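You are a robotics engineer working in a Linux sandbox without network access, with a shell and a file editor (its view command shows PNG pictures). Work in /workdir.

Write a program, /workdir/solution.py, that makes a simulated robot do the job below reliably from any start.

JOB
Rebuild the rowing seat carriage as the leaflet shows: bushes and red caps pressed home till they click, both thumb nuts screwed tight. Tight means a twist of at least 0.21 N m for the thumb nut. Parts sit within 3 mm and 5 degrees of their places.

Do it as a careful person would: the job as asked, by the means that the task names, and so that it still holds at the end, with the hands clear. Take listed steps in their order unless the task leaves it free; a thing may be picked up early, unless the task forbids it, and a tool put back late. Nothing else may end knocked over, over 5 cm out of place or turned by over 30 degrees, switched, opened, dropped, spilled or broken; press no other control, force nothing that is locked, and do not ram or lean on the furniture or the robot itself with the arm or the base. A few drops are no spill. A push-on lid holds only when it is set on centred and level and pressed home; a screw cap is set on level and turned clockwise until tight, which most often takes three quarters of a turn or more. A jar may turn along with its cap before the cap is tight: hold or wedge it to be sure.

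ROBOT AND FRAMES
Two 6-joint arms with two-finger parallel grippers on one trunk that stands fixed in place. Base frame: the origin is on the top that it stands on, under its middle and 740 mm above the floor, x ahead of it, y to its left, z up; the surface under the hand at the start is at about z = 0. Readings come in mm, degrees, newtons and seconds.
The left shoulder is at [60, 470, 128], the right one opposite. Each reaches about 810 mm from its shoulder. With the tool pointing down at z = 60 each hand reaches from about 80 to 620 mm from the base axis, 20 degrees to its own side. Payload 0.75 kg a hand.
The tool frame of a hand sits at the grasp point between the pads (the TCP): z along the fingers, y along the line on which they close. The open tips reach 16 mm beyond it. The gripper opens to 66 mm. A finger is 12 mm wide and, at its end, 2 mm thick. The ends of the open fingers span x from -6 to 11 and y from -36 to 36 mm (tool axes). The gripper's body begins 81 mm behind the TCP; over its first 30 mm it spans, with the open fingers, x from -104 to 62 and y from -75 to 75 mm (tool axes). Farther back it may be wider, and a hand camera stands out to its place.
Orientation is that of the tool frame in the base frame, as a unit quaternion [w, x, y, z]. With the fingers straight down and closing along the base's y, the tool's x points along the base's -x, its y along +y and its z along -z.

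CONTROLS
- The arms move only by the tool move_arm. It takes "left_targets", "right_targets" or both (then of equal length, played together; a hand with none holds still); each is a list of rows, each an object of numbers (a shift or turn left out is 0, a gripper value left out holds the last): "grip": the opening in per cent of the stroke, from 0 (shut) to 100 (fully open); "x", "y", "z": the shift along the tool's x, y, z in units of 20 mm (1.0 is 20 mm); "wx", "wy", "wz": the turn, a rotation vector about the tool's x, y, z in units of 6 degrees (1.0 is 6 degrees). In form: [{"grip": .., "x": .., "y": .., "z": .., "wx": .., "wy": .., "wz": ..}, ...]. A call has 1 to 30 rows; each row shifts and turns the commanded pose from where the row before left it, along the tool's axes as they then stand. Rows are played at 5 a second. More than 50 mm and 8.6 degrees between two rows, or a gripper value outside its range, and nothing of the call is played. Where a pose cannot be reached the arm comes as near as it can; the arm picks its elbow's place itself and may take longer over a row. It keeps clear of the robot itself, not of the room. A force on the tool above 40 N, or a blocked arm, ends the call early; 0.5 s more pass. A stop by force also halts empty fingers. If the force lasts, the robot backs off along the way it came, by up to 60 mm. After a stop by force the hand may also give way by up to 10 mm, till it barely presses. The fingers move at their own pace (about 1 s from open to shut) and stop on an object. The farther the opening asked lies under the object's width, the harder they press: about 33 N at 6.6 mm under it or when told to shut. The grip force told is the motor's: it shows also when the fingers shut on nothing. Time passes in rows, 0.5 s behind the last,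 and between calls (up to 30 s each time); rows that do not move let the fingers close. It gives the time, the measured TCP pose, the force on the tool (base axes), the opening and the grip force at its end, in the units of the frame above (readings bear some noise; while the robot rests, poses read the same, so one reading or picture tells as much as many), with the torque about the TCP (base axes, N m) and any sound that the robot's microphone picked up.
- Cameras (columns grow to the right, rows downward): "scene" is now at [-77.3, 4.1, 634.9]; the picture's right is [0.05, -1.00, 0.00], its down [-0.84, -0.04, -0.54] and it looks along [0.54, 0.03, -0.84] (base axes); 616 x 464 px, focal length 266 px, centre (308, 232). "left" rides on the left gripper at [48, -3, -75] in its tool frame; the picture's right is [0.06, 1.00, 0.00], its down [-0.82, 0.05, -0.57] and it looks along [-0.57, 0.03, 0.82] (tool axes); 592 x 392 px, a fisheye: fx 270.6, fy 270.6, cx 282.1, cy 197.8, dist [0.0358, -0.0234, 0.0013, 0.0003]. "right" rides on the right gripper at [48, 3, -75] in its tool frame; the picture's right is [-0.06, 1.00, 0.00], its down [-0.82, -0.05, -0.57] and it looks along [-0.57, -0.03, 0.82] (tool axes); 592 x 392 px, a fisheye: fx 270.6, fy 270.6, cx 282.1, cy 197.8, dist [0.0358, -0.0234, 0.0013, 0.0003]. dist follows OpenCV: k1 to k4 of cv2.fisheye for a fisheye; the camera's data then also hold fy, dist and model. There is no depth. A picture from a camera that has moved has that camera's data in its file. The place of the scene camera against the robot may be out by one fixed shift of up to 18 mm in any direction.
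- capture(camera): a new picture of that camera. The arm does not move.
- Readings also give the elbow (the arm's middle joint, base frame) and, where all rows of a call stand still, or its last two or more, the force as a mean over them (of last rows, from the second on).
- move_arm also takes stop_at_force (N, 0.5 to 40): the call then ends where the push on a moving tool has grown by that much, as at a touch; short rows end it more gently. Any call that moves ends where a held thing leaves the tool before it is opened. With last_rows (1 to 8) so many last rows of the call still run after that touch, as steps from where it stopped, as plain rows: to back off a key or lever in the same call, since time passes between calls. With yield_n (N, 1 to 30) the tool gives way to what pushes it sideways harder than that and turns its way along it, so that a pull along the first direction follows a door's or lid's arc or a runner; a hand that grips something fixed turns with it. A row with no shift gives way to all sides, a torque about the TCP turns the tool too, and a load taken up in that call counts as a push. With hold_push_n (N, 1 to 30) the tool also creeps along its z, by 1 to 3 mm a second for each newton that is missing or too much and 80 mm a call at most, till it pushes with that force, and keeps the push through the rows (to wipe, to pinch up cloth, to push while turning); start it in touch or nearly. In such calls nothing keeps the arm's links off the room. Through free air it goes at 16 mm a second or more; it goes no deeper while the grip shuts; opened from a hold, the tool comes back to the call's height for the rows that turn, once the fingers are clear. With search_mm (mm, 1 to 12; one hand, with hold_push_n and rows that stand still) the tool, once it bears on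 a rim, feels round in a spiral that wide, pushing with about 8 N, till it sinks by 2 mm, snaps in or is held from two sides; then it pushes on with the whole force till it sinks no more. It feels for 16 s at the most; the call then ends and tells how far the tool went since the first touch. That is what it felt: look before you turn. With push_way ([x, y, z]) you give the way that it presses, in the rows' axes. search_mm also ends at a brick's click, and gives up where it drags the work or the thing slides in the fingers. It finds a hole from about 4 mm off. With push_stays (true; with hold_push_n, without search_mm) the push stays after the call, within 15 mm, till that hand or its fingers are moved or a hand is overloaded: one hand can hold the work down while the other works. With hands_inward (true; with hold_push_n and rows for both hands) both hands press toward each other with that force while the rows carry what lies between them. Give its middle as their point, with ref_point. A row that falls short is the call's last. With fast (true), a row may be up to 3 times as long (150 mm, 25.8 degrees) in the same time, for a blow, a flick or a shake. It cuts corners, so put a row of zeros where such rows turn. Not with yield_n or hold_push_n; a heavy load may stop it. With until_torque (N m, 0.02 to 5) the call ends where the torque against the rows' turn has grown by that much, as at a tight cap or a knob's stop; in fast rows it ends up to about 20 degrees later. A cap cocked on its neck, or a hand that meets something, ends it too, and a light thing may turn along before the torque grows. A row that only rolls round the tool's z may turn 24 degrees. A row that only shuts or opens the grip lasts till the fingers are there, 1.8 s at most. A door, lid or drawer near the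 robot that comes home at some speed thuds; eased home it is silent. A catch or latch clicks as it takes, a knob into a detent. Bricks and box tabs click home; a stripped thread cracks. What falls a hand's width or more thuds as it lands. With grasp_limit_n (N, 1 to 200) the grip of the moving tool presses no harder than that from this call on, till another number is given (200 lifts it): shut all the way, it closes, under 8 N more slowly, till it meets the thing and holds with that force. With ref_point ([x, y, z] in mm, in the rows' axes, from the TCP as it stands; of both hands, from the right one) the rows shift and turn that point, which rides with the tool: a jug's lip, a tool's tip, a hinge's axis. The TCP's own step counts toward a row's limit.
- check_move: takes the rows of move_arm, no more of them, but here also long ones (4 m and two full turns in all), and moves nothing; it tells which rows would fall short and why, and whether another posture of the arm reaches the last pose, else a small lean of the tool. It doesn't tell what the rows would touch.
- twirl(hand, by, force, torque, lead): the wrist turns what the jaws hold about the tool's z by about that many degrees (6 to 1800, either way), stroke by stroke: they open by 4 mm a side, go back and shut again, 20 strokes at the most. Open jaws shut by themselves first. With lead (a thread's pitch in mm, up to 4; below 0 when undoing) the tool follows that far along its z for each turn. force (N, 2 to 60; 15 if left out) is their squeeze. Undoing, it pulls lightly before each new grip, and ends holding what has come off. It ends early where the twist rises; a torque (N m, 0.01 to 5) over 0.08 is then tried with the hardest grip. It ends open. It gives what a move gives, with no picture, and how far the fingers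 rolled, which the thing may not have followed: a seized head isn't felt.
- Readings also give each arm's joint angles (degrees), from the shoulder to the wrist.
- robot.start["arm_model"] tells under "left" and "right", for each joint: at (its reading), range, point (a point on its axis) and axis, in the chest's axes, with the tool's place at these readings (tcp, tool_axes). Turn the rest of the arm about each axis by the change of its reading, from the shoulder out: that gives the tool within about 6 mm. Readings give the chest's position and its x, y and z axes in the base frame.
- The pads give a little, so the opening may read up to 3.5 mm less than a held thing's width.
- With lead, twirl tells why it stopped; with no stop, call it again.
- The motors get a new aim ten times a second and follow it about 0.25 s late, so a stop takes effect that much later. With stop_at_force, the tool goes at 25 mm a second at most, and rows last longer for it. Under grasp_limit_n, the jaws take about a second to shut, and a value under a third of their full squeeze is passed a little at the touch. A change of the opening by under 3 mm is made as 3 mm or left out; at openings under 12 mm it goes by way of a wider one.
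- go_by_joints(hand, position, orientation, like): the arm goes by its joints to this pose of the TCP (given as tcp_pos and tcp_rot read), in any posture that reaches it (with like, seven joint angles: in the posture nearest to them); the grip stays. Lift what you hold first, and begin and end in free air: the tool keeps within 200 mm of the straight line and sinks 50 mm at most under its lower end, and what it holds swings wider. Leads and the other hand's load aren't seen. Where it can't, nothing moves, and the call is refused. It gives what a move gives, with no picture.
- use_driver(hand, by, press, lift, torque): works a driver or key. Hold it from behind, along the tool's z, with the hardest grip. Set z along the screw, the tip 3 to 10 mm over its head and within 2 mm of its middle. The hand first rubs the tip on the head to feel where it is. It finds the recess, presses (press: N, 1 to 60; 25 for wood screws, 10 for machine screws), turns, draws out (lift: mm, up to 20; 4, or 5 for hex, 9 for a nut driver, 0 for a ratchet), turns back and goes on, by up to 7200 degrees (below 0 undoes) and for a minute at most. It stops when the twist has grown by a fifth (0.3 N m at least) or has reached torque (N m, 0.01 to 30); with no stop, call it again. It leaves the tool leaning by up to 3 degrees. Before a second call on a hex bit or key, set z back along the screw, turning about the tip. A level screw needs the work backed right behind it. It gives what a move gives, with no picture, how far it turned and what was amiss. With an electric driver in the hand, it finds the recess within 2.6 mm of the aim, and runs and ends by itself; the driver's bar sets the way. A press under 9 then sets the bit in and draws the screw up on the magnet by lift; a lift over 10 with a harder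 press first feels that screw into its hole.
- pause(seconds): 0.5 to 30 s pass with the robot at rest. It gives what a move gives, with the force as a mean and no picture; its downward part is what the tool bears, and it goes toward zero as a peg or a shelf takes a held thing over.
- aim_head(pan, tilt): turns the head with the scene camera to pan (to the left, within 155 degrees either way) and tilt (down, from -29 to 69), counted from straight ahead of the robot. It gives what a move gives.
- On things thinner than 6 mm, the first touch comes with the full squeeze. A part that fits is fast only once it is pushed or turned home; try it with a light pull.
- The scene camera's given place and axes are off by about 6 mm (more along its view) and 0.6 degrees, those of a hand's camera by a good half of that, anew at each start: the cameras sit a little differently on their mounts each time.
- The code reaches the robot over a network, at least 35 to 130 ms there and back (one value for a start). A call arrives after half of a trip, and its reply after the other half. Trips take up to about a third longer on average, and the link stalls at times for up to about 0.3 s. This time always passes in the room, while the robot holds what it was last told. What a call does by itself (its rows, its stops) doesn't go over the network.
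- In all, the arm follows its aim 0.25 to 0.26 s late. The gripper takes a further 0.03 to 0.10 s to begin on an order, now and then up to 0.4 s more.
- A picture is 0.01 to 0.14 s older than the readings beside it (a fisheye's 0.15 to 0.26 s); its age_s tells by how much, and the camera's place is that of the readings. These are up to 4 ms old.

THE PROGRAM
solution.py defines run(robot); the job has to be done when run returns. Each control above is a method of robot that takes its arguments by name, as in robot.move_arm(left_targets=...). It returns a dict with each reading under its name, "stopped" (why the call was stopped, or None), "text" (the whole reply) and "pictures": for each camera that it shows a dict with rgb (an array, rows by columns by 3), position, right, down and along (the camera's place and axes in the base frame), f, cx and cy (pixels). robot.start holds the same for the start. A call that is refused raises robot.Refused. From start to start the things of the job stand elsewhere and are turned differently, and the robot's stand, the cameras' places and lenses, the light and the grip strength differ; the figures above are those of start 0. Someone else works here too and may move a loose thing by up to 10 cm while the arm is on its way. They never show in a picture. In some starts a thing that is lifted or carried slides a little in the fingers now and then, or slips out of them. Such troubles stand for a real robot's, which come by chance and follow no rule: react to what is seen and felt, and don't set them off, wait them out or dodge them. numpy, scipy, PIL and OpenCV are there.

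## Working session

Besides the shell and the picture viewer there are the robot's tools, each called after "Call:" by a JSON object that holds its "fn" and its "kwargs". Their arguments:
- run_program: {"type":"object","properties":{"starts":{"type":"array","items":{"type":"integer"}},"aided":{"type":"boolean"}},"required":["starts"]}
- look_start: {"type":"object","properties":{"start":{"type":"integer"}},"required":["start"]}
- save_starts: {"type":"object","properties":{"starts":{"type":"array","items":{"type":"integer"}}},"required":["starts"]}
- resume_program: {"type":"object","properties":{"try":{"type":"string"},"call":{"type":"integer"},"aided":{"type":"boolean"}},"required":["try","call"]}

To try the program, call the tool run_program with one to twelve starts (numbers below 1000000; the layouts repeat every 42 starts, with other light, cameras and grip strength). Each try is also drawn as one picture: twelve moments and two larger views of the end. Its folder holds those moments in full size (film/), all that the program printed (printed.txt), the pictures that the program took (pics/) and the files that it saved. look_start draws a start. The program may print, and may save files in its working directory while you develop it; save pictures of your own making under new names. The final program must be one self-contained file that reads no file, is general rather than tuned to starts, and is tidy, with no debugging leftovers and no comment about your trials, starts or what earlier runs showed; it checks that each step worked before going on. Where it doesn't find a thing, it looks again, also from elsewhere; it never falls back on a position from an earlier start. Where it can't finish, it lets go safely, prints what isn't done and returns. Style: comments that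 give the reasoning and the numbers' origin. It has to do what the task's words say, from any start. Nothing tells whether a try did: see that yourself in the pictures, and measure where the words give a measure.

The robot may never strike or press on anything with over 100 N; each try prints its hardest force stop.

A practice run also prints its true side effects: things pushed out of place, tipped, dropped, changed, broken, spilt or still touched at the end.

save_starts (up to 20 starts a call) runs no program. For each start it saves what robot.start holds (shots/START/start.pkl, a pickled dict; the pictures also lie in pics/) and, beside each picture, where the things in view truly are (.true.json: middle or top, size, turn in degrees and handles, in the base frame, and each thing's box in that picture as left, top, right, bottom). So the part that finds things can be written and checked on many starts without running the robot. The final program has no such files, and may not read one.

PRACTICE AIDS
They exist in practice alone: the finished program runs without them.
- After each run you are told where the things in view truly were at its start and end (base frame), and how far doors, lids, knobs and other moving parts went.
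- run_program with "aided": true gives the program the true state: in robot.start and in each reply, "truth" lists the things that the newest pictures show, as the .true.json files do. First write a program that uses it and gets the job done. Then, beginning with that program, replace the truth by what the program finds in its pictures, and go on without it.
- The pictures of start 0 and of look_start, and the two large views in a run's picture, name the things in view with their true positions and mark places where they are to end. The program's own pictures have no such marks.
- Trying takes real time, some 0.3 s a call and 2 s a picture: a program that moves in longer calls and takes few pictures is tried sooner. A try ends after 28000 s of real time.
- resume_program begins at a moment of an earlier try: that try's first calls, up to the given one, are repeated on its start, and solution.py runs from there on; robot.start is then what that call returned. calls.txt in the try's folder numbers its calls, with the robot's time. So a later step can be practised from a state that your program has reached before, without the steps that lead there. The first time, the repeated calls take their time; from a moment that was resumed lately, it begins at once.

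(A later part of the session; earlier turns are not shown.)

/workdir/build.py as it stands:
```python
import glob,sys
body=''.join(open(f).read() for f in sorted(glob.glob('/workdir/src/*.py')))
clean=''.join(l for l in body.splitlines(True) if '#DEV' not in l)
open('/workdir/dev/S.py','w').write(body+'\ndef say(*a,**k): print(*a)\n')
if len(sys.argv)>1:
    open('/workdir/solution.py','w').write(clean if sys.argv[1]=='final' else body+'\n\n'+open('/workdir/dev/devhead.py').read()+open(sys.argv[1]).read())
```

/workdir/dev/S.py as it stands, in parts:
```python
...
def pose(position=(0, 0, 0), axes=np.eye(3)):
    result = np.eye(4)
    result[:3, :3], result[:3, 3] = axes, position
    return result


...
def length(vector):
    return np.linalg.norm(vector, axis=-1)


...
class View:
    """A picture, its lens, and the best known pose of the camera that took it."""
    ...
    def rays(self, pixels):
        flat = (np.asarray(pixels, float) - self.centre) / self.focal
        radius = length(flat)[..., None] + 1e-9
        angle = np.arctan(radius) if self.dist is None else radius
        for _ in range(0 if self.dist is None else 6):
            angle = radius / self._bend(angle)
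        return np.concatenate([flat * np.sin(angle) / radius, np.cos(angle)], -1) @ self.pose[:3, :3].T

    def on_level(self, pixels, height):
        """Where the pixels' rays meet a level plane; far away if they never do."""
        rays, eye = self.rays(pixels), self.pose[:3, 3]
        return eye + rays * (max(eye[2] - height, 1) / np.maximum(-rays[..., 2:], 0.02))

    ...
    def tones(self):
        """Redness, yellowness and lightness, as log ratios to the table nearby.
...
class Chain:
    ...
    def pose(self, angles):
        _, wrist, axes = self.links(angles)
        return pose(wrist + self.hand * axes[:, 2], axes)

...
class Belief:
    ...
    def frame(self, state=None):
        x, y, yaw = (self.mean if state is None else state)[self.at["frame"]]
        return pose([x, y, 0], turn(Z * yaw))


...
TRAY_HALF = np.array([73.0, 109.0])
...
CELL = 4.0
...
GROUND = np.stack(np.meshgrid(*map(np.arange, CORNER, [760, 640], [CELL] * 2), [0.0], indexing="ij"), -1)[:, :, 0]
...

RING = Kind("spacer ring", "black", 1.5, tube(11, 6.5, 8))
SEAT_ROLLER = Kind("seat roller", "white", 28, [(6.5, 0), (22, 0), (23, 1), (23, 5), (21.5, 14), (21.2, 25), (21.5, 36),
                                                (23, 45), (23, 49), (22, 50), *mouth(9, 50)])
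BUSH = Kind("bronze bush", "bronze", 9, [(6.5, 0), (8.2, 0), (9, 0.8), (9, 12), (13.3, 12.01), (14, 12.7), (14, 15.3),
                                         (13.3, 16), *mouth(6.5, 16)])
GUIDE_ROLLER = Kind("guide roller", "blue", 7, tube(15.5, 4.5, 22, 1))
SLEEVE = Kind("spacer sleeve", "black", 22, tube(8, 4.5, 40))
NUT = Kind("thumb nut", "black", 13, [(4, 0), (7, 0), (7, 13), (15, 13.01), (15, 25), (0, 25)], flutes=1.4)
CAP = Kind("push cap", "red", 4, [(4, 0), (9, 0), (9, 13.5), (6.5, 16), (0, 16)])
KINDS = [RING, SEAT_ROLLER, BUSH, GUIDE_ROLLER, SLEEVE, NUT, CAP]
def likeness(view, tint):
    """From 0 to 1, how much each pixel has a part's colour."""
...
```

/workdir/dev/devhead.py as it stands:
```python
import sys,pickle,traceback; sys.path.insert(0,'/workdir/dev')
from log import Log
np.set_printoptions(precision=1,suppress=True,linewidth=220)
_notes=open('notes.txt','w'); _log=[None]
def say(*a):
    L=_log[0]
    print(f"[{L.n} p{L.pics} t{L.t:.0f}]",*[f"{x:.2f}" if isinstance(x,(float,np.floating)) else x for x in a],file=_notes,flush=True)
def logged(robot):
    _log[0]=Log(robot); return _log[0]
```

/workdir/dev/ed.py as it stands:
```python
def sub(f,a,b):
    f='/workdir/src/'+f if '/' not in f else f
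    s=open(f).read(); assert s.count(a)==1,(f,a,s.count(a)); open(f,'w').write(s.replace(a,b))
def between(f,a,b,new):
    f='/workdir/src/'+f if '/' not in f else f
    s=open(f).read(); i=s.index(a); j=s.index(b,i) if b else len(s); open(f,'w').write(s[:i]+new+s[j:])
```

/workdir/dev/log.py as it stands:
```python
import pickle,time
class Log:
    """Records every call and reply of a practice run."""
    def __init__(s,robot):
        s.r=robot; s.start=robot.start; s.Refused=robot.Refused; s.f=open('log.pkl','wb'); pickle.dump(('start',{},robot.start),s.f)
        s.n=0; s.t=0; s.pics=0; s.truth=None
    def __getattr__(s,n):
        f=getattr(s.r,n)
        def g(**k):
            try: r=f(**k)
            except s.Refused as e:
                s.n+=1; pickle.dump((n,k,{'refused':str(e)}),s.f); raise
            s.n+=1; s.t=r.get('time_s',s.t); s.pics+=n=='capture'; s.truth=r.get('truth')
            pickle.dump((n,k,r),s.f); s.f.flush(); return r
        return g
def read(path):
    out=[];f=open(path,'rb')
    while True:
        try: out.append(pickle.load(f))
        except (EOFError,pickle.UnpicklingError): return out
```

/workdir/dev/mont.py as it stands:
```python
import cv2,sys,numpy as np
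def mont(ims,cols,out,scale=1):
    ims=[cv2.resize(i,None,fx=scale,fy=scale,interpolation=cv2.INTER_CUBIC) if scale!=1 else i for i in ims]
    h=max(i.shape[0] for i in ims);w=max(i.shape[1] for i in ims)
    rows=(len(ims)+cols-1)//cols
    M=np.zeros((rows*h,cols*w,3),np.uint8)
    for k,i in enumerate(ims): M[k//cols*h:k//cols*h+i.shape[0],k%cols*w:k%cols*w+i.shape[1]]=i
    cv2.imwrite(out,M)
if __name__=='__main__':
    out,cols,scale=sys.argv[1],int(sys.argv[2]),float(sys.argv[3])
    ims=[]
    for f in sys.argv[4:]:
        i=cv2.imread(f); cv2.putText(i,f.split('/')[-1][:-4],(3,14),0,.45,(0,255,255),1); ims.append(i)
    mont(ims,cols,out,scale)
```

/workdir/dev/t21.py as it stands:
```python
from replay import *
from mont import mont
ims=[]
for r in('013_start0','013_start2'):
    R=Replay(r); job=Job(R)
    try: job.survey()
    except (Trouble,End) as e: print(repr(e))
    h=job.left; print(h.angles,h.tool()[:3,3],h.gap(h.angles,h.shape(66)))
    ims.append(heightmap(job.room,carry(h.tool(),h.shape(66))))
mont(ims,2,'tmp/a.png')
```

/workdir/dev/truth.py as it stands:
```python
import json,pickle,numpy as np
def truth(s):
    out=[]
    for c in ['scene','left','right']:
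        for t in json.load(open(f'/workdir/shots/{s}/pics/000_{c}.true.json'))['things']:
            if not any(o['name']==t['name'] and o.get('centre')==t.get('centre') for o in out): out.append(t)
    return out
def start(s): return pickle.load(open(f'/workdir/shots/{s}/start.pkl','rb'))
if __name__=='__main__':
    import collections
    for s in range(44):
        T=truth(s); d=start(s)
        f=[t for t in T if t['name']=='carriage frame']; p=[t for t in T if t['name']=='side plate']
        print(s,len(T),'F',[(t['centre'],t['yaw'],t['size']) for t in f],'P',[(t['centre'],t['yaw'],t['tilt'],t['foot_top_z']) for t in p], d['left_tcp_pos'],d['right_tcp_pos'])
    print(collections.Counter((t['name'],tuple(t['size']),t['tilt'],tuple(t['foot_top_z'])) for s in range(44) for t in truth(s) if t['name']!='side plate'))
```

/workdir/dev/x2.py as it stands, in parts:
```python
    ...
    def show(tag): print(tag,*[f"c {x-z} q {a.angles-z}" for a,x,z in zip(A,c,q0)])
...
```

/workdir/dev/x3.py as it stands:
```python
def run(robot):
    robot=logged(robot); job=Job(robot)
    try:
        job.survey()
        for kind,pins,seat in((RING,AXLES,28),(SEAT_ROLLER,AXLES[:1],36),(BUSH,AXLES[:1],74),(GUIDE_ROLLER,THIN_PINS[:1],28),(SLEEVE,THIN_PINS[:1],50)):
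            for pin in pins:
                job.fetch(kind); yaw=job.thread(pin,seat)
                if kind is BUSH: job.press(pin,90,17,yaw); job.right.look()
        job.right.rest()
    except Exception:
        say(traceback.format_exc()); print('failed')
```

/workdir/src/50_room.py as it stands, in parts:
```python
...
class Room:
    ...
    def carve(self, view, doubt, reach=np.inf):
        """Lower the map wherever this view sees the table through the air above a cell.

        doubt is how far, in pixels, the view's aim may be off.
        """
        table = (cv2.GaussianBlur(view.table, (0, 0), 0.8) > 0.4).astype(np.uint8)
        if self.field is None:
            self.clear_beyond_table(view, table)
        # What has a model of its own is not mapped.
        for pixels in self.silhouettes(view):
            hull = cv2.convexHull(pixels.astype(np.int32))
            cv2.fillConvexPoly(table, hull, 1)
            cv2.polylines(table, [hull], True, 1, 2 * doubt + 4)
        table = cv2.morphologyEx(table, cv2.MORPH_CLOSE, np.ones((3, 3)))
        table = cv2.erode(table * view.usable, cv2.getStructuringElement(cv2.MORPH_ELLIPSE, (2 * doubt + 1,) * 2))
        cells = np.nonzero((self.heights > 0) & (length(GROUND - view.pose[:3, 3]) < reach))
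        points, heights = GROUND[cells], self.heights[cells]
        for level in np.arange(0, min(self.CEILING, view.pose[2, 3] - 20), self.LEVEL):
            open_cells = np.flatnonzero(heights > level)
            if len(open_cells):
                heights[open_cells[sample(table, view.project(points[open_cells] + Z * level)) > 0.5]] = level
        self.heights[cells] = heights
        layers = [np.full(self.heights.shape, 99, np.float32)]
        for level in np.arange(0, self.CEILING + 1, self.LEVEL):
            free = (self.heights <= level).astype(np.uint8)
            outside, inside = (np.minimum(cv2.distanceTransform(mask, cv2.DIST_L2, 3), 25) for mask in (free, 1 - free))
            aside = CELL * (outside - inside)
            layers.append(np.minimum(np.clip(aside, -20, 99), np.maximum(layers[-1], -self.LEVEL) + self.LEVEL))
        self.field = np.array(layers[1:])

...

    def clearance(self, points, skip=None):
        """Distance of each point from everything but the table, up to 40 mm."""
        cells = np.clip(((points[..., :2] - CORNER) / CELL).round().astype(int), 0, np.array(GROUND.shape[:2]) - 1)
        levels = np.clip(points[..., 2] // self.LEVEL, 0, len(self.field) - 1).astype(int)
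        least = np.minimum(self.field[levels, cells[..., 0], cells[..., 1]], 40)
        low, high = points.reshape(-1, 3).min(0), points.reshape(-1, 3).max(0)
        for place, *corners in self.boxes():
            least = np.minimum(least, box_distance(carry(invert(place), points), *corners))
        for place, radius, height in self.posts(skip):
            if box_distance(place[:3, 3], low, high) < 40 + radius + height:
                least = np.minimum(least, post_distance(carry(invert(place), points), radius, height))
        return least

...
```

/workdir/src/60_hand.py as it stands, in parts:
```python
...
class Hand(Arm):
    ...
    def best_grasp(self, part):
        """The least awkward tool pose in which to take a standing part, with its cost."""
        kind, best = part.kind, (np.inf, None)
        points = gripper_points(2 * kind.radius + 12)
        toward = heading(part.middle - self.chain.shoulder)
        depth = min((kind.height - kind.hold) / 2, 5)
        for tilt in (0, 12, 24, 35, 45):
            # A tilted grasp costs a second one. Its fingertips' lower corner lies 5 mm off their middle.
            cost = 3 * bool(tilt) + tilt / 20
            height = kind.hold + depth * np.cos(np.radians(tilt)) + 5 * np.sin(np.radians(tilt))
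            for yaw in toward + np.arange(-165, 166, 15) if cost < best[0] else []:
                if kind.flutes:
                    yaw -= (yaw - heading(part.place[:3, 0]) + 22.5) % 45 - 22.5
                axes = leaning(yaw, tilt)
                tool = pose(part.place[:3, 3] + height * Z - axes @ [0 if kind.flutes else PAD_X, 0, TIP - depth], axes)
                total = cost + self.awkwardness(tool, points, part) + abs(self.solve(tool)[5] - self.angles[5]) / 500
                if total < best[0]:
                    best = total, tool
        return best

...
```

View /workdir/tmp/a.png

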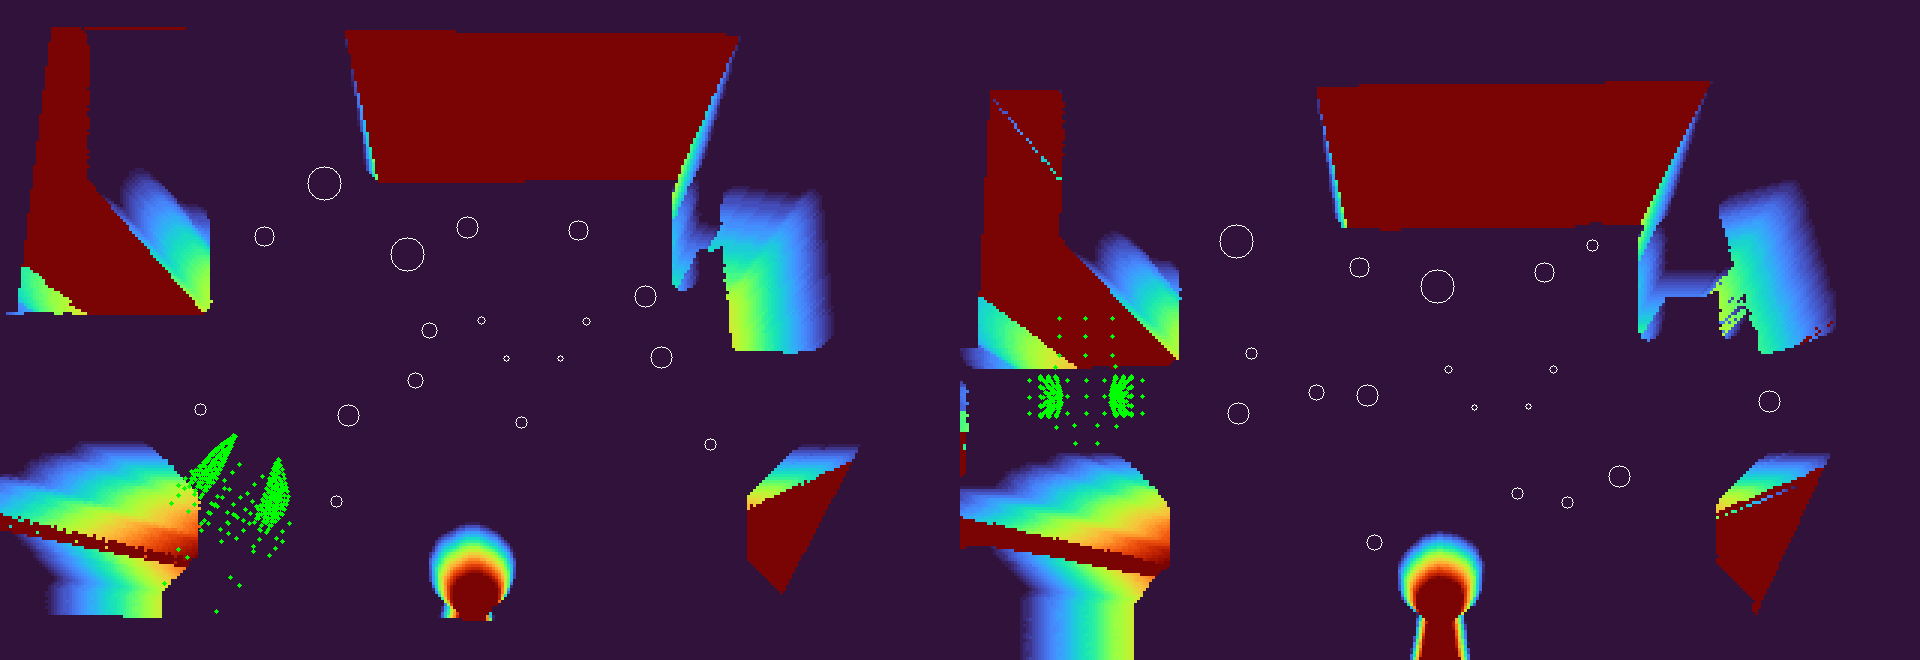

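```bash
cd /workdir && python3 - <<'E'
import sys; sys.path.insert(0,'dev')
from ed import *
sub('50_room.py',"least = np.minimum(self.field[levels, cells[..., 0], cells[..., 1]], 40)","least = np.minimum(self.field[levels, cells[..., 0], cells[..., 1]] + np.maximum(points[..., 2] - self.CEILING, 0), 40)")
sub('60_hand.py',"for tilt in (0, 12, 24, 35, 45):","for tilt in (0, 12, -12, 24, -24, 35, -35, 45):")
sub('60_hand.py',"cost = 3 * bool(tilt) + tilt / 20","cost = 3 * bool(tilt) + abs(tilt) / 20")
sub('60_hand.py',"5 * np.sin(np.radians(tilt))","5 * abs(np.sin(np.radians(tilt)))")
from truth import *
names=('spacer ring','seat roller','guide roller','spacer sleeve','bronze bush','thumb nut','push cap')
o=[];far=[];tr=[];base=[]
for s in range(42):
    T=truth(s); f=[t for t in T if t['name']=='carriage frame']
    fc=f[0]['centre'] if f else [317,-130]
    for t in T:
        if t['name'] in names:
            x,y,_=t['centre']; n=t['name'].split()[0]
            if x>fc[0]+160 and abs(y-fc[1])<250: o.append((s,n,int(x-fc[0]),int(y-fc[1])))
            d=min(np.hypot(x-60,y-470),np.hypot(x-60,y+470))
            if d>590: far.append((s,n,int(x),int(y),int(d)))
            if np.hypot(x,y)<105: tr.append((s,n,int(x),int(y)))
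            if d<200: base.append((s,n,int(x),int(y),int(d)))
print('leaflet',o);print('far',far);print('trunk',tr);print('base',base)
E
python3 build.py; python3 dev/t21.py | tail -8
```

```text
leaflet [(2, 'push', 177, -121), (3, 'bronze', 169, -7), (5, 'push', 242, -213), (9, 'thumb', 319, -238), (9, 'push', 171, -128), (11, 'bronze', 169, 221), (14, 'spacer', 181, 66), (14, 'bronze', 161, -62), (17, 'push', 176, -99), (17, 'bronze', 168, 167), (18, 'push', 173, -58), (20, 'bronze', 168, -145), (21, 'guide', 165, 246), (22, 'bronze', 177, 9), (22, 'push', 162, -51), (25, 'bronze', 169, 89), (27, 'spacer', 168, 180), (27, 'bronze', 170, 5), (27, 'bronze', 168, -84), (28, 'spacer', 170, 40), (28, 'spacer', 175, 231), (28, 'bronze', 220, -246), (33, 'spacer', 167, -14), (35, 'bronze', 164, 102), (36, 'spacer', 164, -5), (38, 'bronze', 166, 32), (40, 'bronze', 169, 95), (40, 'push', 178, -96)]
far [(0, 'guide', 454, 9, 606), (5, 'thumb', 470, 11, 615), (7, 'seat', 448, -6, 604), (7, 'guide', 618, 270, 592), (8, 'bronze', 620, 216, 614), (9, 'seat', 470, -1, 622), (9, 'thumb', 636, -318, 595), (10, 'seat', 444, -19, 592), (10, 'bronze', 620, 162, 639), (14, 'spacer', 498, -14, 632), (14, 'bronze', 427, 1, 595), (15, 'bronze', 438, -14, 592), (22, 'spacer', 461, 23, 600), (25, 'bronze', 436, 9, 594), (28, 'spacer', 487, -40, 605), (29, 'seat', 474, 16, 614), (32, 'thumb', 471, -6, 619), (35, 'bronze', 481, 22, 614), (38, 'bronze', 586, 173, 604), (40, 'bronze', 486, 15, 623), (40, 'thumb', 464, -36, 592)]
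trunk [(2, 'spacer', 48, 90), (9, 'guide', 104, 8), (16, 'thumb', 46, -88), (23, 'thumb', 82, -33), (36, 'thumb', 64, -79)]
base [(0, 'spacer', 212, 361, 187), (0, 'push', 169, -313, 191), (1, 'thumb', 222, -532, 173), (1, 'push', 221, -367, 191), (2, 'thumb', 235, -434, 178), (3, 'thumb', 221, -464, 161), (4, 'push', 194, -333, 191), (5, 'push', 120, -296, 184), (7, 'seat', 221, 356, 197), (7, 'push', 241, -491, 182), (10, 'thumb', 102, -343, 133), (10, 'push', 171, -356, 159), (11, 'push', 85, -338, 134), (12, 'guide', 223, 360, 196), (12, 'push', 83, -317, 154), (13, 'thumb', 173, -347, 167), (14, 'spacer', 111, 299, 178), (15, 'thumb', 144, -371, 129), (15, 'push', 208, -451, 149), (16, 'thumb', 77, -272, 198), (17, 'guide', 156, 303, 192), (19, 'seat', 125, 289, 192), (19, 'thumb', 215, -369, 185), (20, 'seat', 91, 314, 159), (20, 'thumb', 193, -418, 142), (22, 'push', 196, -385, 160), (23, 'push', 92, -307, 166), (24, 'thumb', 105, -322, 154), (25, 'thumb', 104, -317, 159), (25, 'thumb', 170, -363, 153), (26, 'thumb', 219, -381, 182), (27, 'thumb', 194, -363, 171), (29, 'push', 109, -310, 167), (30, 'spacer', 156, 295, 199), (30, 'push', 120, -298, 182), (32, 'seat', 115, 332, 148), (32, 'push', 211, -433, 155), (35, 'seat', 149, 329, 166), (35, 'push', 218, -416, 166), (36, 'push', 173, -390, 138), (37, 'thumb', 160, -363, 146), (38, 'thumb', 211, -422, 158), (40, 'spacer', 172, 311, 194), (40, 'push', 117, -315, 165), (41, 'thumb', 178, -333, 180)]
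scene frame 0.9736842105263158 [314.69 -74.03  -0.31   0.84  -0.18  -5.34   0.06   0.38   0.  ]
End()
[-20.78  -2.72  17.73  -1.47 125.46   1.11] [236.2 398.6 569.2] 40.0
scene frame 0.9671052631578947 [251.81 -83.56   0.36   0.02  -0.4   -4.37   0.23  -0.23  -0.01]
End()
[  0.03 -20.62  87.73   0.   112.77  -0.2 ] [229.1 469.9 331. ] 40.0
```

```bash
cd /workdir && python3 - <<'E'
import sys; sys.path.insert(0,'dev')
from replay import *
for r in ('013_start0','013_start2','008_start3','008_start6'):
    L=read(f'runs/{r}/log.pkl'); v=View([r for n,k,r in L if n=='capture' and k['camera']=='scene'][0]['pictures']['scene'])
    w=((likeness(v,'white')>.3)&(v.tones[...,2]>-.15)).astype(np.uint8); w=cv2.morphologyEx(w,cv2.MORPH_CLOSE,np.ones((7,7)))
    n,lab,st,c=cv2.connectedComponentsWithStats(w); k=max(range(1,n),key=lambda i:st[i,4]*(abs(c[i,0]-340)<80))
    P=np.argwhere(lab==k)[:,::-1].astype(float)
    tl,tr,bl,br=[P[(P@d).argmax()] for d in([-1,-1],[1,-1],[-1,1],[1,1])]
    BL,BR=v.on_level(np.array([bl,br]),3); W=length(BL-BR); e=v.pose[:3,3]; a,b=v.rays(np.array([tl,tr]))
    z=np.arange(50,400.); A=e+a*((z-e[2])/a[2])[:,None]; B=e+b*((z-e[2])/b[2])[:,None]; i=abs(length(A-B)-W).argmin()
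    print(r,BL,BR,A[i],B[i],'lean',np.degrees(np.arctan2((A[i]+B[i]-BL-BR)[0]/2,z[i])))
E
```

```text
013_start0 [544.33 141.37   3.  ] [ 545.04 -290.63    3.  ] [693.25 142.53 269.  ] [ 704.27 -289.62  269.  ] lean 29.80221010948872
013_start2 [465.72 126.78   3.  ] [ 474.14 -300.53    3.  ] [625.49 127.32 258.  ] [ 635.11 -300.3   258.  ] lean 31.864548939698732
008_start3 [552.72  57.65   3.  ] [ 521.14 -373.81    3.  ] [722.63  57.67 258.  ] [ 723.33 -375.29  258.  ] lean 35.79693060523986
008_start6 [284.36  12.05   3.  ] [ 284.14 -188.48    3.  ] [429.77  85.85 399.  ] [ 432.92 -194.45  399.  ] lean 20.237454297516276
```

```bash
cd /workdir && python3 - <<'E'
import sys; sys.path.insert(0,'dev')
from ed import *
sub('50_room.py','''        self.heights[cells] = heights
''','''        self.heights[cells] = heights
        if self.field is None:
            self.lean_leaflet()
''')
sub('50_room.py','''    def clearance(self''','''    def lean_leaflet(self):
        """The leaflet behind the frame leans back by 30 degrees, which no view from the front can show."""
        tall = (self.heights > 100) & (GROUND[..., 0] > self.belief.frame()[0, 3] + TRAY_HALF[0])
        tall &= abs(GROUND[..., 1] - self.belief.frame()[1, 3]) < 250
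        self.heights[tall] = np.minimum(self.heights, 5 + 2 * CELL * np.cumsum(tall, 0))[tall]

    def clearance(self''')
E
python3 build.py dev/x3.py
```

```text
(no output)
```

Call:
{"fn": "run_program", "kwargs": {"starts": [0,2], "aided": true}}

```text
start 0: the program ran to its end; ended at 265 s after 118 calls; force stops 0; side effects: none; picture: runs/014_start0/film.png
truly, at the start (base frame, mm): side plate middle [385.0, -385.0, 26.0], turned -174.0 degrees; spacer ring middle [251.0, 77.0, 4.0], turned 8.0 degrees; seat roller middle [418.0, 88.0, 25.0], turned 82.0 degrees; guide roller middle [205.0, 165.0, 11.0], turned 173.0 degrees; spacer sleeve middle [91.0, 181.0, 20.0], turned -4.0 degrees; spacer ring middle [318.0, 59.0, 4.0], turned -110.0 degrees; seat roller middle [512.0, 197.0, 25.0], turned -59.0 degrees; guide roller middle [454.0, 9.0, 11.0], turned 9.0 degrees; spacer sleeve middle [212.0, 361.0, 20.0], turned 169.0 degrees; bronze bush middle [452.0, -138.0, 8.0], turned -17.0 degrees; thumb nut middle [285.0, -249.0, 13.0], turned -8.0 degrees; push cap middle [196.0, -63.0, 8.0], turned 121.0 degrees; bronze bush middle [441.0, 278.0, 8.0], turned -39.0 degrees; thumb nut middle [366.0, -227.0, 13.0], turned -76.0 degrees; push cap middle [169.0, -313.0, 8.0], turned -83.0 degrees; carriage frame middle [317.0, -80.0, 55.0], turned -90.0 degrees
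truly, at the end (base frame, mm): side plate middle [385.0, -385.0, 26.0], turned -174.0 degrees; spacer ring middle [330.0, -10.0, 32.0], turned -149.0 degrees; seat roller middle [418.0, 88.0, 25.0], turned 82.0 degrees; guide roller middle [205.0, 165.0, 11.0], turned 173.0 degrees; spacer sleeve middle [91.0, 181.0, 20.0], turned -4.0 degrees; spacer ring middle [331.0, -149.0, 32.0], turned 81.0 degrees; seat roller middle [512.0, 197.0, 25.0], turned -59.0 degrees; guide roller middle [454.0, 9.0, 11.0], turned 9.0 degrees; spacer sleeve middle [212.0, 361.0, 20.0], turned 169.0 degrees; bronze bush middle [452.0, -138.0, 8.0], turned -17.0 degrees; thumb nut middle [285.0, -249.0, 13.0], turned -8.0 degrees; push cap middle [196.0, -63.0, 8.0], turned 121.0 degrees; bronze bush middle [441.0, 278.0, 8.0], turned -39.0 degrees; thumb nut middle [366.0, -227.0, 13.0], turned -76.0 degrees; push cap middle [169.0, -313.0, 8.0], turned -83.0 degrees; blue plate middle [405.0, 380.0, 53.0], turned 91.0 degrees
failed

start 2: the program ran to its end; ended at 264 s after 94 calls; force stops 0; side effects: rw roller1 is still touched; picture: runs/014_start2/film.png
truly, at the start (base frame, mm): side plate middle [403.0, -436.0, 20.0], turned 19.0 degrees; spacer ring middle [48.0, 90.0, 4.0], turned -20.0 degrees; seat roller middle [456.0, 271.0, 25.0], turned -154.0 degrees; guide roller middle [246.0, 99.0, 11.0], turned 29.0 degrees; spacer sleeve middle [114.0, -101.0, 20.0], turned -122.0 degrees; spacer ring middle [250.0, 167.0, 4.0], turned -73.0 degrees; seat roller middle [389.0, 4.0, 25.0], turned -166.0 degrees; guide roller middle [223.0, 270.0, 11.0], turned -46.0 degrees; spacer sleeve middle [304.0, 254.0, 20.0], turned -16.0 degrees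; bronze bush middle [417.0, 108.0, 8.0], turned -172.0 degrees; thumb nut middle [235.0, -434.0, 13.0], turned -80.0 degrees; push cap middle [102.0, -167.0, 8.0], turned -69.0 degrees; bronze bush middle [410.0, -138.0, 8.0], turned 123.0 degrees; thumb nut middle [137.0, -237.0, 13.0], turned -156.0 degrees; push cap middle [444.0, -201.0, 8.0], turned 30.0 degrees; carriage frame middle [267.0, -80.0, 55.0], turned -90.0 degrees
truly, at the end (base frame, mm): side plate middle [403.0, -436.0, 20.0], turned 19.0 degrees; spacer ring middle [281.0, -10.0, 32.0], turned -125.0 degrees; seat roller middle [456.0, 271.0, 25.0], turned -154.0 degrees; guide roller middle [246.0, 99.0, 11.0], turned 29.0 degrees; spacer sleeve middle [114.0, -101.0, 20.0], turned -122.0 degrees; spacer ring middle [281.0, -150.0, 32.0], turned -90.0 degrees; seat roller middle [281.0, -10.0, 61.0], turned -163.0 degrees; guide roller middle [223.0, 270.0, 11.0], turned -46.0 degrees; spacer sleeve middle [304.0, 254.0, 20.0], turned -16.0 degrees; bronze bush middle [417.0, 108.0, 8.0], turned -172.0 degrees; thumb nut middle [235.0, -434.0, 13.0], turned -80.0 degrees; push cap middle [102.0, -167.0, 8.0], turned -69.0 degrees; bronze bush middle [410.0, -138.0, 8.0], turned 123.0 degrees; thumb nut middle [137.0, -237.0, 13.0], turned -156.0 degrees; push cap middle [444.0, -201.0, 8.0], turned 30.0 degrees; carriage frame middle [268.0, -80.0, 55.0], turned -90.0 degrees
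failed
```

```bash
cd /workdir; cat runs/014_start0/notes.txt | cut -c1-330 | grep -v '\^\^\|~~'
```

```text
[4 p1 t5] scene frame 0.97 [315.  -74.5  -0.3   0.8  -0.1  -6.7  -0.    0.3   0. ]
[6 p2 t12]    frame left 1.00 110 [-1.7  4.9  2.8 -0.8 -0.4 -0.4]
[8 p3 t15]    frame left 1.00 87 [-0.6  0.4 -0.9  0.2 -0.1 -0. ]
[10 p4 t20]    frame left 1.00 135 [-0.2 -0.5  0.7 -0.  -0.3 -0.3]
[13 p5 t29]    frame right 1.00 97 [ 3.5 -1.7  1.4 -1.8 -2.1  3.9]
[15 p6 t33]    frame right 1.00 132 [-0.7  0.6 -0.  -0.  -0.1  0. ]
[17 p7 t38]    frame right 1.00 92 [ 0.4 -0.9 -0.5 -0.1 -0.1 -0.1]
[18 p7 t42] belief [317.  -82.   -0.3   2.3  -5.1  -7.   -0.1   0.2  -0.1]
[18 p7 t42] loose spacer ring [320.   57.5] 0.98; spacer ring [252.8  76. ] 0.96; seat roller [515.2 195.2] 0.85; seat roller [421.5  86.5] 0.80; bronze bush [ 454.5 -142.5] 0.94; bronze bush [445.5 276.8] 0.94; guide roller [456.8   6.2] 0.94; guide roller [206.5 165.5] 0.90; spacer sleeve [214.5 360.8] 1.00; spacer sleeve [ 92
[18 p7 t42] candidate spacer ring 0.49 right [252.8  76.    4. ] 0.96 tilt 0.00
[20 p8 t50] candidate spacer ring 0.51 right [251.2  76.8   4. ] 1.00 tilt 0.00
[22 p9 t52]    near 0.73 102 [ 0.2 -0.7 -0.3  0.   0.  -0. ]
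[23 p9 t54]    settle [ 1.4  1.   0.   0.6 -0.1 -0.1]
[24 p9 t56]    reach [ 2.3  2.9 -0.5  1.3 -0.5 -0.1] [0.1, -2.1, 0.6] stopped in row 4 (right hand): the force on the tool changed by as much as was asked; the commanded pose now lies on the row's line, as far along as the tool got None
[25 p9 t58]    grip 20.60 33.40 [-1.0, -3.6, -0.5]
[27 p10 t59]    load spacer ring 0.85 80 [-4.9 -0.1 30.1] [-14.1   0.1 -55.5] 20.60
[27 p10 t59] hand over 0.02 [ 180. -140.    0.] 69.99
[29 p11 t69]    load spacer ring 0.78 79 [-5.1 -0.1 30.7] [-14.7   0.2 -55.4] 20.60
[30 p11 t72]    reach [-1.9 -1.4 -6.4 -0.9  0.4 -0.4] [0.9, 0.1, 1.6] None None
[32 p11 t74] candidate spacer ring 0.01 right [ 182.  -138.2    4. ] 2 tilt 0.00
[35 p12 t78] candidate spacer ring 0.01 right [ 179.2 -145.5    4. ] 1.00 tilt 0.00
[37 p13 t81]    near 0.70 102 [-0.   0.2 -0.5  0.   0.   0. ]
[38 p13 t84]    settle [ 0.9  1.4  1.9  0.7 -0.1 -0.1]
[39 p13 t86]    reach [ 0.2  1.   0.   0.6 -0.3 -0.1] [-0.7, 0.0, 1.5] stopped in row 5 (right hand): the force on the tool changed by as much as was asked; the commanded pose now lies on the row's line, as far along as the tool got None
[40 p13 t87]    grip 20.80 32.80 [-0.8, 0.3, 1.0]
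[42 p14 t88]    load spacer ring 0.84 80 [-1.5  0.  29.8] [-14.9  -0.2 -55.3] 20.80
[42 p14 t88] hand over 0.02 [180.   0.   0.] 75.65
[44 p15 t95]    load spacer ring 0.80 80 [-1.7 -0.  30.6] [-15.6  -0.1 -55.1] 20.80
[45 p15 t99]    reach [-0.4 -3.6 -6.3 -0.9  0.3 -0.2] [0.5, 0.7, 1.8] None None
[47 p15 t101] candidate spacer ring 0.01 right [180.6   4.    4. ] 2 tilt 0.00
[50 p16 t105] candidate spacer ring 0.01 right [178.5  -2.5   4. ] 1.00 tilt 0.00
[52 p17 t108]    near 0.74 102 [ 0.1  0.4 -0.7  0.  -0.   0. ]
[53 p17 t110]    settle [ 0.3  0.   0.6  0.4 -0.1 -0. ]
[54 p17 t112]    reach [ 0.3 -0.1 -0.6  0.4 -0.2 -0.1] [0.5, -0.2, 5.9] None None
[55 p17 t113]    grip 20.80 33.00 [0.6, -0.4, 10.1]
[57 p18 t114]    load spacer ring 0.96 78 [ 3.  -0.  17.4] [  0.1  -0.  -57.3] 20.80
[59 p19 t121]    load spacer ring 0.56 78 [ 1.7 -0.  22.6] [ -5.4   0.  -57. ] 20.80
[59 p19 t121]    frame right 1.00 68 [ 0.7  1.9  0.1  0.  -0.1  0.1]
[60 p19 t123]    settle [ 0.2  0.1  0.4 -0.2  0.2  0.2]
[61 p19 t125]    reach [  0.2   1.  -70.8  -0.4   0.4   0.2] [-3.8, -4.2, -1.7] stopped in row 5 (right hand): the force on the tool changed by as much as was asked; the commanded pose now lies on the row's line, as far along as the tool got None
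[62 p19 t129]    search stopped in row 3 (right hand): it sank and bears again, or is held from two sides; the commanded pose is now the measured one went since the first touch: [-0.3, -0.8, -10.0]
chest position: [-0.2, 0.0, 127.9]
chest axes: [[1.0, 0.0, 0.0], [0.0, 1.0, 0.0], [0.0, 0.0, 1.0]]
head pan, tilt: [0.1, 60.0]
stopped in row 3 (right hand): it sank and bears again, or is held from two sides; the commanded pose is now the measured one
[63 p19 t130]    reach [ -0.3   0.4 -59.6  -1.    0.6   0. ] [0.0, -1.3, -0.9] stopped in row 4 (right hand): the force on the tool changed by as much as was asked; the commanded pose now lies on the row's line, as far along as the tool got None
[64 p19 t142]    search stopped in row 3 (right hand): it sank and bears again, or is held from two sides; the commanded pose is now the measured one nce the first touch: [-1.9, -3.4, -61.8]
chest position: [-0.2, 0.0, 127.9]
chest axes: [[1.0, 0.0, 0.0001], [0.0, 1.0, 0.0], [-0.0001, 0.0, 1.0]]
head pan, tilt: [0.1, 60.0]
stopped in row 3 (right hand): it sank and bears again, or is held from two sides; the commanded pose is now the measured one
[65 p19 t143]    reach [ 0.4  2.6 -0.2 -1.5  1.1 -0.3] [1.8, 2.7, 0.8] stopped in row 2 (right hand): the force on the tool changed by as much as was asked; the commanded pose now lies on the row's line, as far along as the tool got None
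[68 p20 t147]    check 0.72 102 [-0.3 -0.7 -2.6]
[68 p20 t147] candidate spacer ring 2.09 right [319.2  58.5   4. ] 0.99 tilt 0.00
[71 p21 t150] candidate spacer ring 1.41 right [316.8  55.2   4. ] 0.98 tilt 0.00
[73 p22 t152]    near 0.84 102 [ 0.1  0.1  0.2  0.   0.  -0. ]
[74 p22 t155]    settle [ 0.  -0.8  2.5 -0.1 -0.1 -0.3]
[75 p22 t157]    reach [ 0.2 -0.2 -0.5  0.   0.1 -0.2] [0.4, 1.8, 6.7] None None
[76 p22 t158]    grip 21.10 33.40 [-1.1, -3.0, 4.1]
[78 p23 t159]    load spacer ring 0.82 82 [ 0.6 -0.  29.6] [-16.4   0.1 -54.9] 21.10
[78 p23 t159] hand over 0.35 [ 180. -160.    0.] 68.81
[80 p24 t171]    load spacer ring 0.83 82 [ 0.5 -0.  30.1] [-17.1   0.1 -54.7] 21.10
[81 p24 t174]    reach [ 1.   0.5 -0.3  0.2 -0.2 -0.1] [0.2, -0.2, 0.6] stopped in row 9 (right hand): the force on the tool changed by as much as was asked; the commanded pose now lies on the row's line, as far along as the tool got None
[83 p24 t177] candidate spacer ring 0.01 right [ 178.9 -160.6    4. ] 2 tilt 0.00
[86 p25 t181] candidate spacer ring 0.01 right [ 176.  -167.2    4. ] 1.00 tilt 0.00
[88 p26 t184]    near 0.84 102 [ 0.6  0.8 -0.9 -0.   0.1  0. ]
[89 p26 t186]    settle [ 0.5  0.6  0.3  0.3 -0.3 -0.1]
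[90 p26 t188]    reach [ 0.   0.4 -0.6  0.5 -0.1  0.2] [-1.2, -1.1, 2.3] stopped in row 5 (right hand): the force on the tool changed by as much as was asked; the commanded pose now lies on the row's line, as far along as the tool got None
[91 p26 t189]    grip 21.10 33.10 [0.3, 0.5, 1.3]
[93 p27 t190]    load spacer ring 0.89 76 [ 2.3 -0.  17.2] [  0.4  -0.1 -57.3] 21.10
[95 p28 t194]    load spacer ring 0.86 76 [ 2.2 -0.  17.4] [  0.8  -0.  -57.3] 21.10
[95 p28 t194]    frame right 1.00 76 [-0.9 -1.1 -0.3 -0.1  0.   0.1]
[96 p28 t196]    settle [-0.4 -2.6 -4.7 -0.9  0.2 -0.1]
[97 p28 t197]    settle [-0.1 -1.  -3.1 -0.6 -0.2  0. ]
[98 p28 t198]    settle [-0.2 -2.5 -2.9 -0.9  0.  -0. ]
[99 p28 t200]    reach [ -1.5  -3.5 -74.9  -1.6   0.7   0. ] [-1.2, -0.6, -0.9] stopped in row 5 (right hand): the force on the tool changed by as much as was asked; the commanded pose now lies on the row's line, as far along as the tool got None
[100 p28 t209]    search stopped in row 3 (right hand): it sank and bears again, or is held from two sides; the commanded pose is now the measured one went since the first touch: [-3.5, -3.7, -73.5]
chest position: [-0.2, 0.0, 127.9]
chest axes: [[1.0, 0.0, 0.0], [0.0, 1.0, 0.0], [0.0, 0.0, 1.0]]
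head pan, tilt: [0.1, 60.0]
stopped in row 3 (right hand): it sank and bears again, or is held from two sides; the commanded pose is now the measured one
[101 p28 t211]    reach [ 0.  -1.  -5.2 -0.4  0.3  0.1] [-5.0, -5.8, -0.6] None None
[102 p28 t228]    search None ght_elbow: [161.0, -353.0, 392.0]
right joints allow a turn about the tool's z of: [210.0, -130.0]
the right tool went since the first touch: [-1.2, -0.2, 0.1]
chest position: [-0.2, 0.0, 127.9]
chest axes: [[1.0, 0.0, 0.0001], [0.0, 1.0, -0.0001], [-0.0001, 0.0001, 1.0]]
head pan, tilt: [0.1, 60.0]
[103 p28 t230]    reach [ 0.4 -1.2 -1.5 -0.6 -0.   0.3] [0.1, 1.1, 2.2] stopped in row 3 (right hand): the force on the tool changed by as much as was asked; the commanded pose now lies on the row's line, as far along as the tool got None
[106 p29 t233]    check 0.70 102 [-0.4  1.3 -1.1]
[106 p29 t233] candidate seat roller 3.32 left [515.2 195.2  25. ] 0.85 tilt 0.00
[110 p30 t244] candidate seat roller 4.70 left [419.   81.8  25. ] 0.54 tilt 0.00
[112 p31 t249] candidate seat roller 4.75 left [517.5 195.2  25. ] 0.54 tilt 0.00
[114 p32 t254] candidate seat roller 5.30 left [417.  83.  25.] 0.48 tilt 0.00
[116 p33 t260] candidate seat roller 4.89 left [516.8 196.   25. ] 0.53 tilt 0.00
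[118 p34 t264] Traceback (most recent call last):
  File "solution.py", line 1373, in run
    job.fetch(kind); yaw=job.thread(pin,seat)
  File "solution.py", line 1299, in fetch
    hand = self.pick(kind)
  File "solution.py", line 1272, in pick
    raise Trouble(f"could not get a clear look at a {kind.name}")
<run_path>.Trouble: could not get a clear look at a seat roller
```

```bash
cd /workdir && tail -22 runs/014_start2/notes.txt | cut -c1-200 | grep -v '\^\^\|~~\|^chest\|^head\|^stopped'; cat > dev/pics.py <<'E'
import sys,cv2,glob,numpy as np
from mont import mont
ims=[]
for spec in sys.argv[3:]:
    run,ns=spec.split(':')
    for n in ns.split(','):
        f=glob.glob(f'/workdir/runs/{run}/pics/{int(n):03d}_*.png')[0]; i=cv2.imread(f)
        if 'scene' not in f: i=i[::-1,::-1].copy()
        cv2.putText(i,run+' '+n,(3,14),0,.5,(0,255,255),1); ims.append(i)
mont(ims,int(sys.argv[1]),'/workdir/tmp/a.png',float(sys.argv[2]))
E
ls runs/014_start0/pics | grep png | tr '\n' ' '; python3 dev/pics.py 3 1 014_start0:22,27,57,59,110,112
```

```text
right_elbow: [153.8, -283.2, 351.2]
right joints allow a turn about the tool's z of: [330.0, -10.0]
the right tool went since the first touch: [-0.4, -1.4, -0.2]
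[93 p25 t247]    reach [-0.8 -1.2 -6.3 -0.8 -0.2  0.3] [-2.7, -3.8, 4.7] None None
[94 p25 t264]    search None 2.5]
right_elbow: [156.1, -279.9, 347.0]
right joints allow a turn about the tool's z of: [330.0, -10.0]
the right tool went since the first touch: [1.2, -0.4, -0.2]
[94 p25 t264] Traceback (most recent call last):
  File "solution.py", line 1373, in run
    job.fetch(kind); yaw=job.thread(pin,seat)
  File "solution.py", line 1335, in thread
    raise Trouble(f"the {kind.name} does not go over the pin")
<run_path>.Trouble: the seat roller does not go over the pin

000_left.png 000_right.png 000_scene.png 005_scene.png 008_left.png 010_left.png 013_left.png 017_right.png 020_right.png 023_right.png 027_right.png 029_right.png 035_right.png 038_right.png 045_right.png 048_right.png 054_right.png 057_right.png 064_right.png 067_right.png 073_right.png 076_right.png 087_right.png 091_right.png 093_right.png 099_right.png 102_right.png 109_right.png 111_right.png 116_right.png 119_right.png 132_right.png 137_left.png 139_left.png 141_left.png 144_left.png 146_left.png Traceback (most recent call last):
  File "/workdir/dev/pics.py", line 7, in <module>
    f=glob.glob(f'/workdir/runs/{run}/pics/{int(n):03d}_*.png')[0]; i=cv2.imread(f)
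      ~~~~~~~~~~~~~~~~~~~~~~~~~~~~~~~~~~~~~~~~~~~~~~~~~~~~~~~~~^^^
IndexError: list index out of range
```

View /workdir/tmp/a.png

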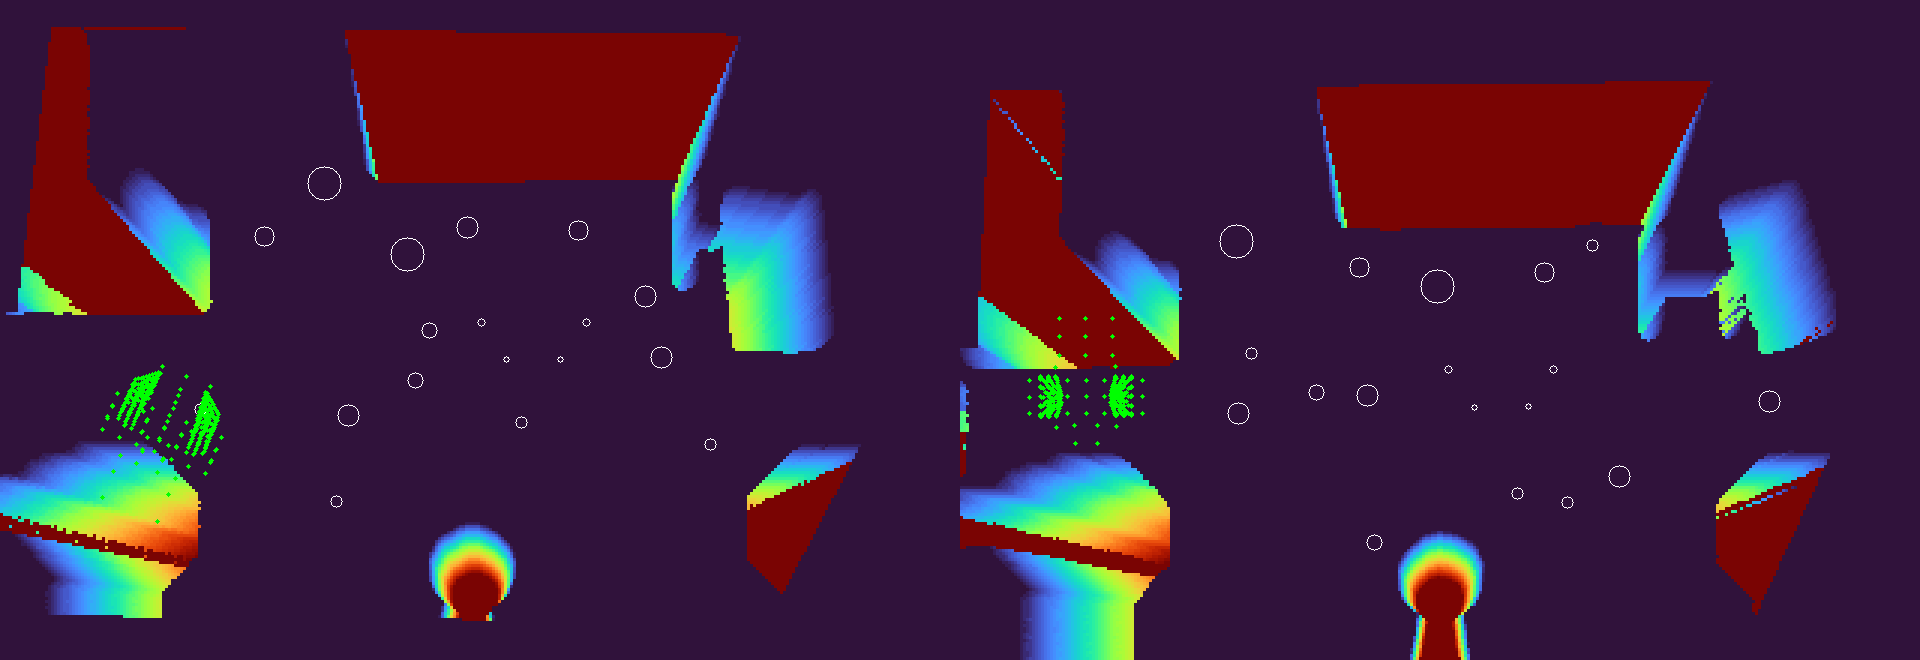

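```bash
cd /workdir && cat > dev/pics.py <<'E'
import sys,cv2,glob,numpy as np
from mont import mont
from log import read
ims=[]
for spec in sys.argv[3:]:
    run,ns=spec.split(':'); L=read(f'/workdir/runs/{run}/log.pkl')
    for n in ns.split(','):
        (c,p),=L[int(n)][2]['pictures'].items(); i=p['rgb'][:,:,::-1].copy()
        if c!='scene': i=i[::-1,::-1].copy()
        cv2.putText(i,run+' '+n,(3,14),0,.5,(0,255,255),1); ims.append(i)
mont(ims,int(sys.argv[1]),'/workdir/tmp/a.png',float(sys.argv[2]))
E
cat >> dev/devhead.py <<'E'
_kept=open('kept.pkl','wb')
def keep(tag,view,**k):
    pickle.dump(dict(tag=tag,n=view.n,pose=view.pose,usable=np.packbits(view.usable>0),**k),_kept); _kept.flush()
_init=View.__init__
def _new(s,p): _init(s,p); s.n=_log[0].n
View.__init__=_new
E
sed -i "s|def say(\*a,\*\*k): print(\*a)\\\\n|def say(*a,**k): print(*a)\\\\ndef keep(*a,**k): pass\\\\n|" build.py; grep -n say build.py
python3 dev/pics.py 3 1 014_start0:22,27,57,59,110,112
```

```text
4:open('/workdir/dev/S.py','w').write(body+'\ndef say(*a,**k): print(*a)\ndef keep(*a,**k): pass\n')
```

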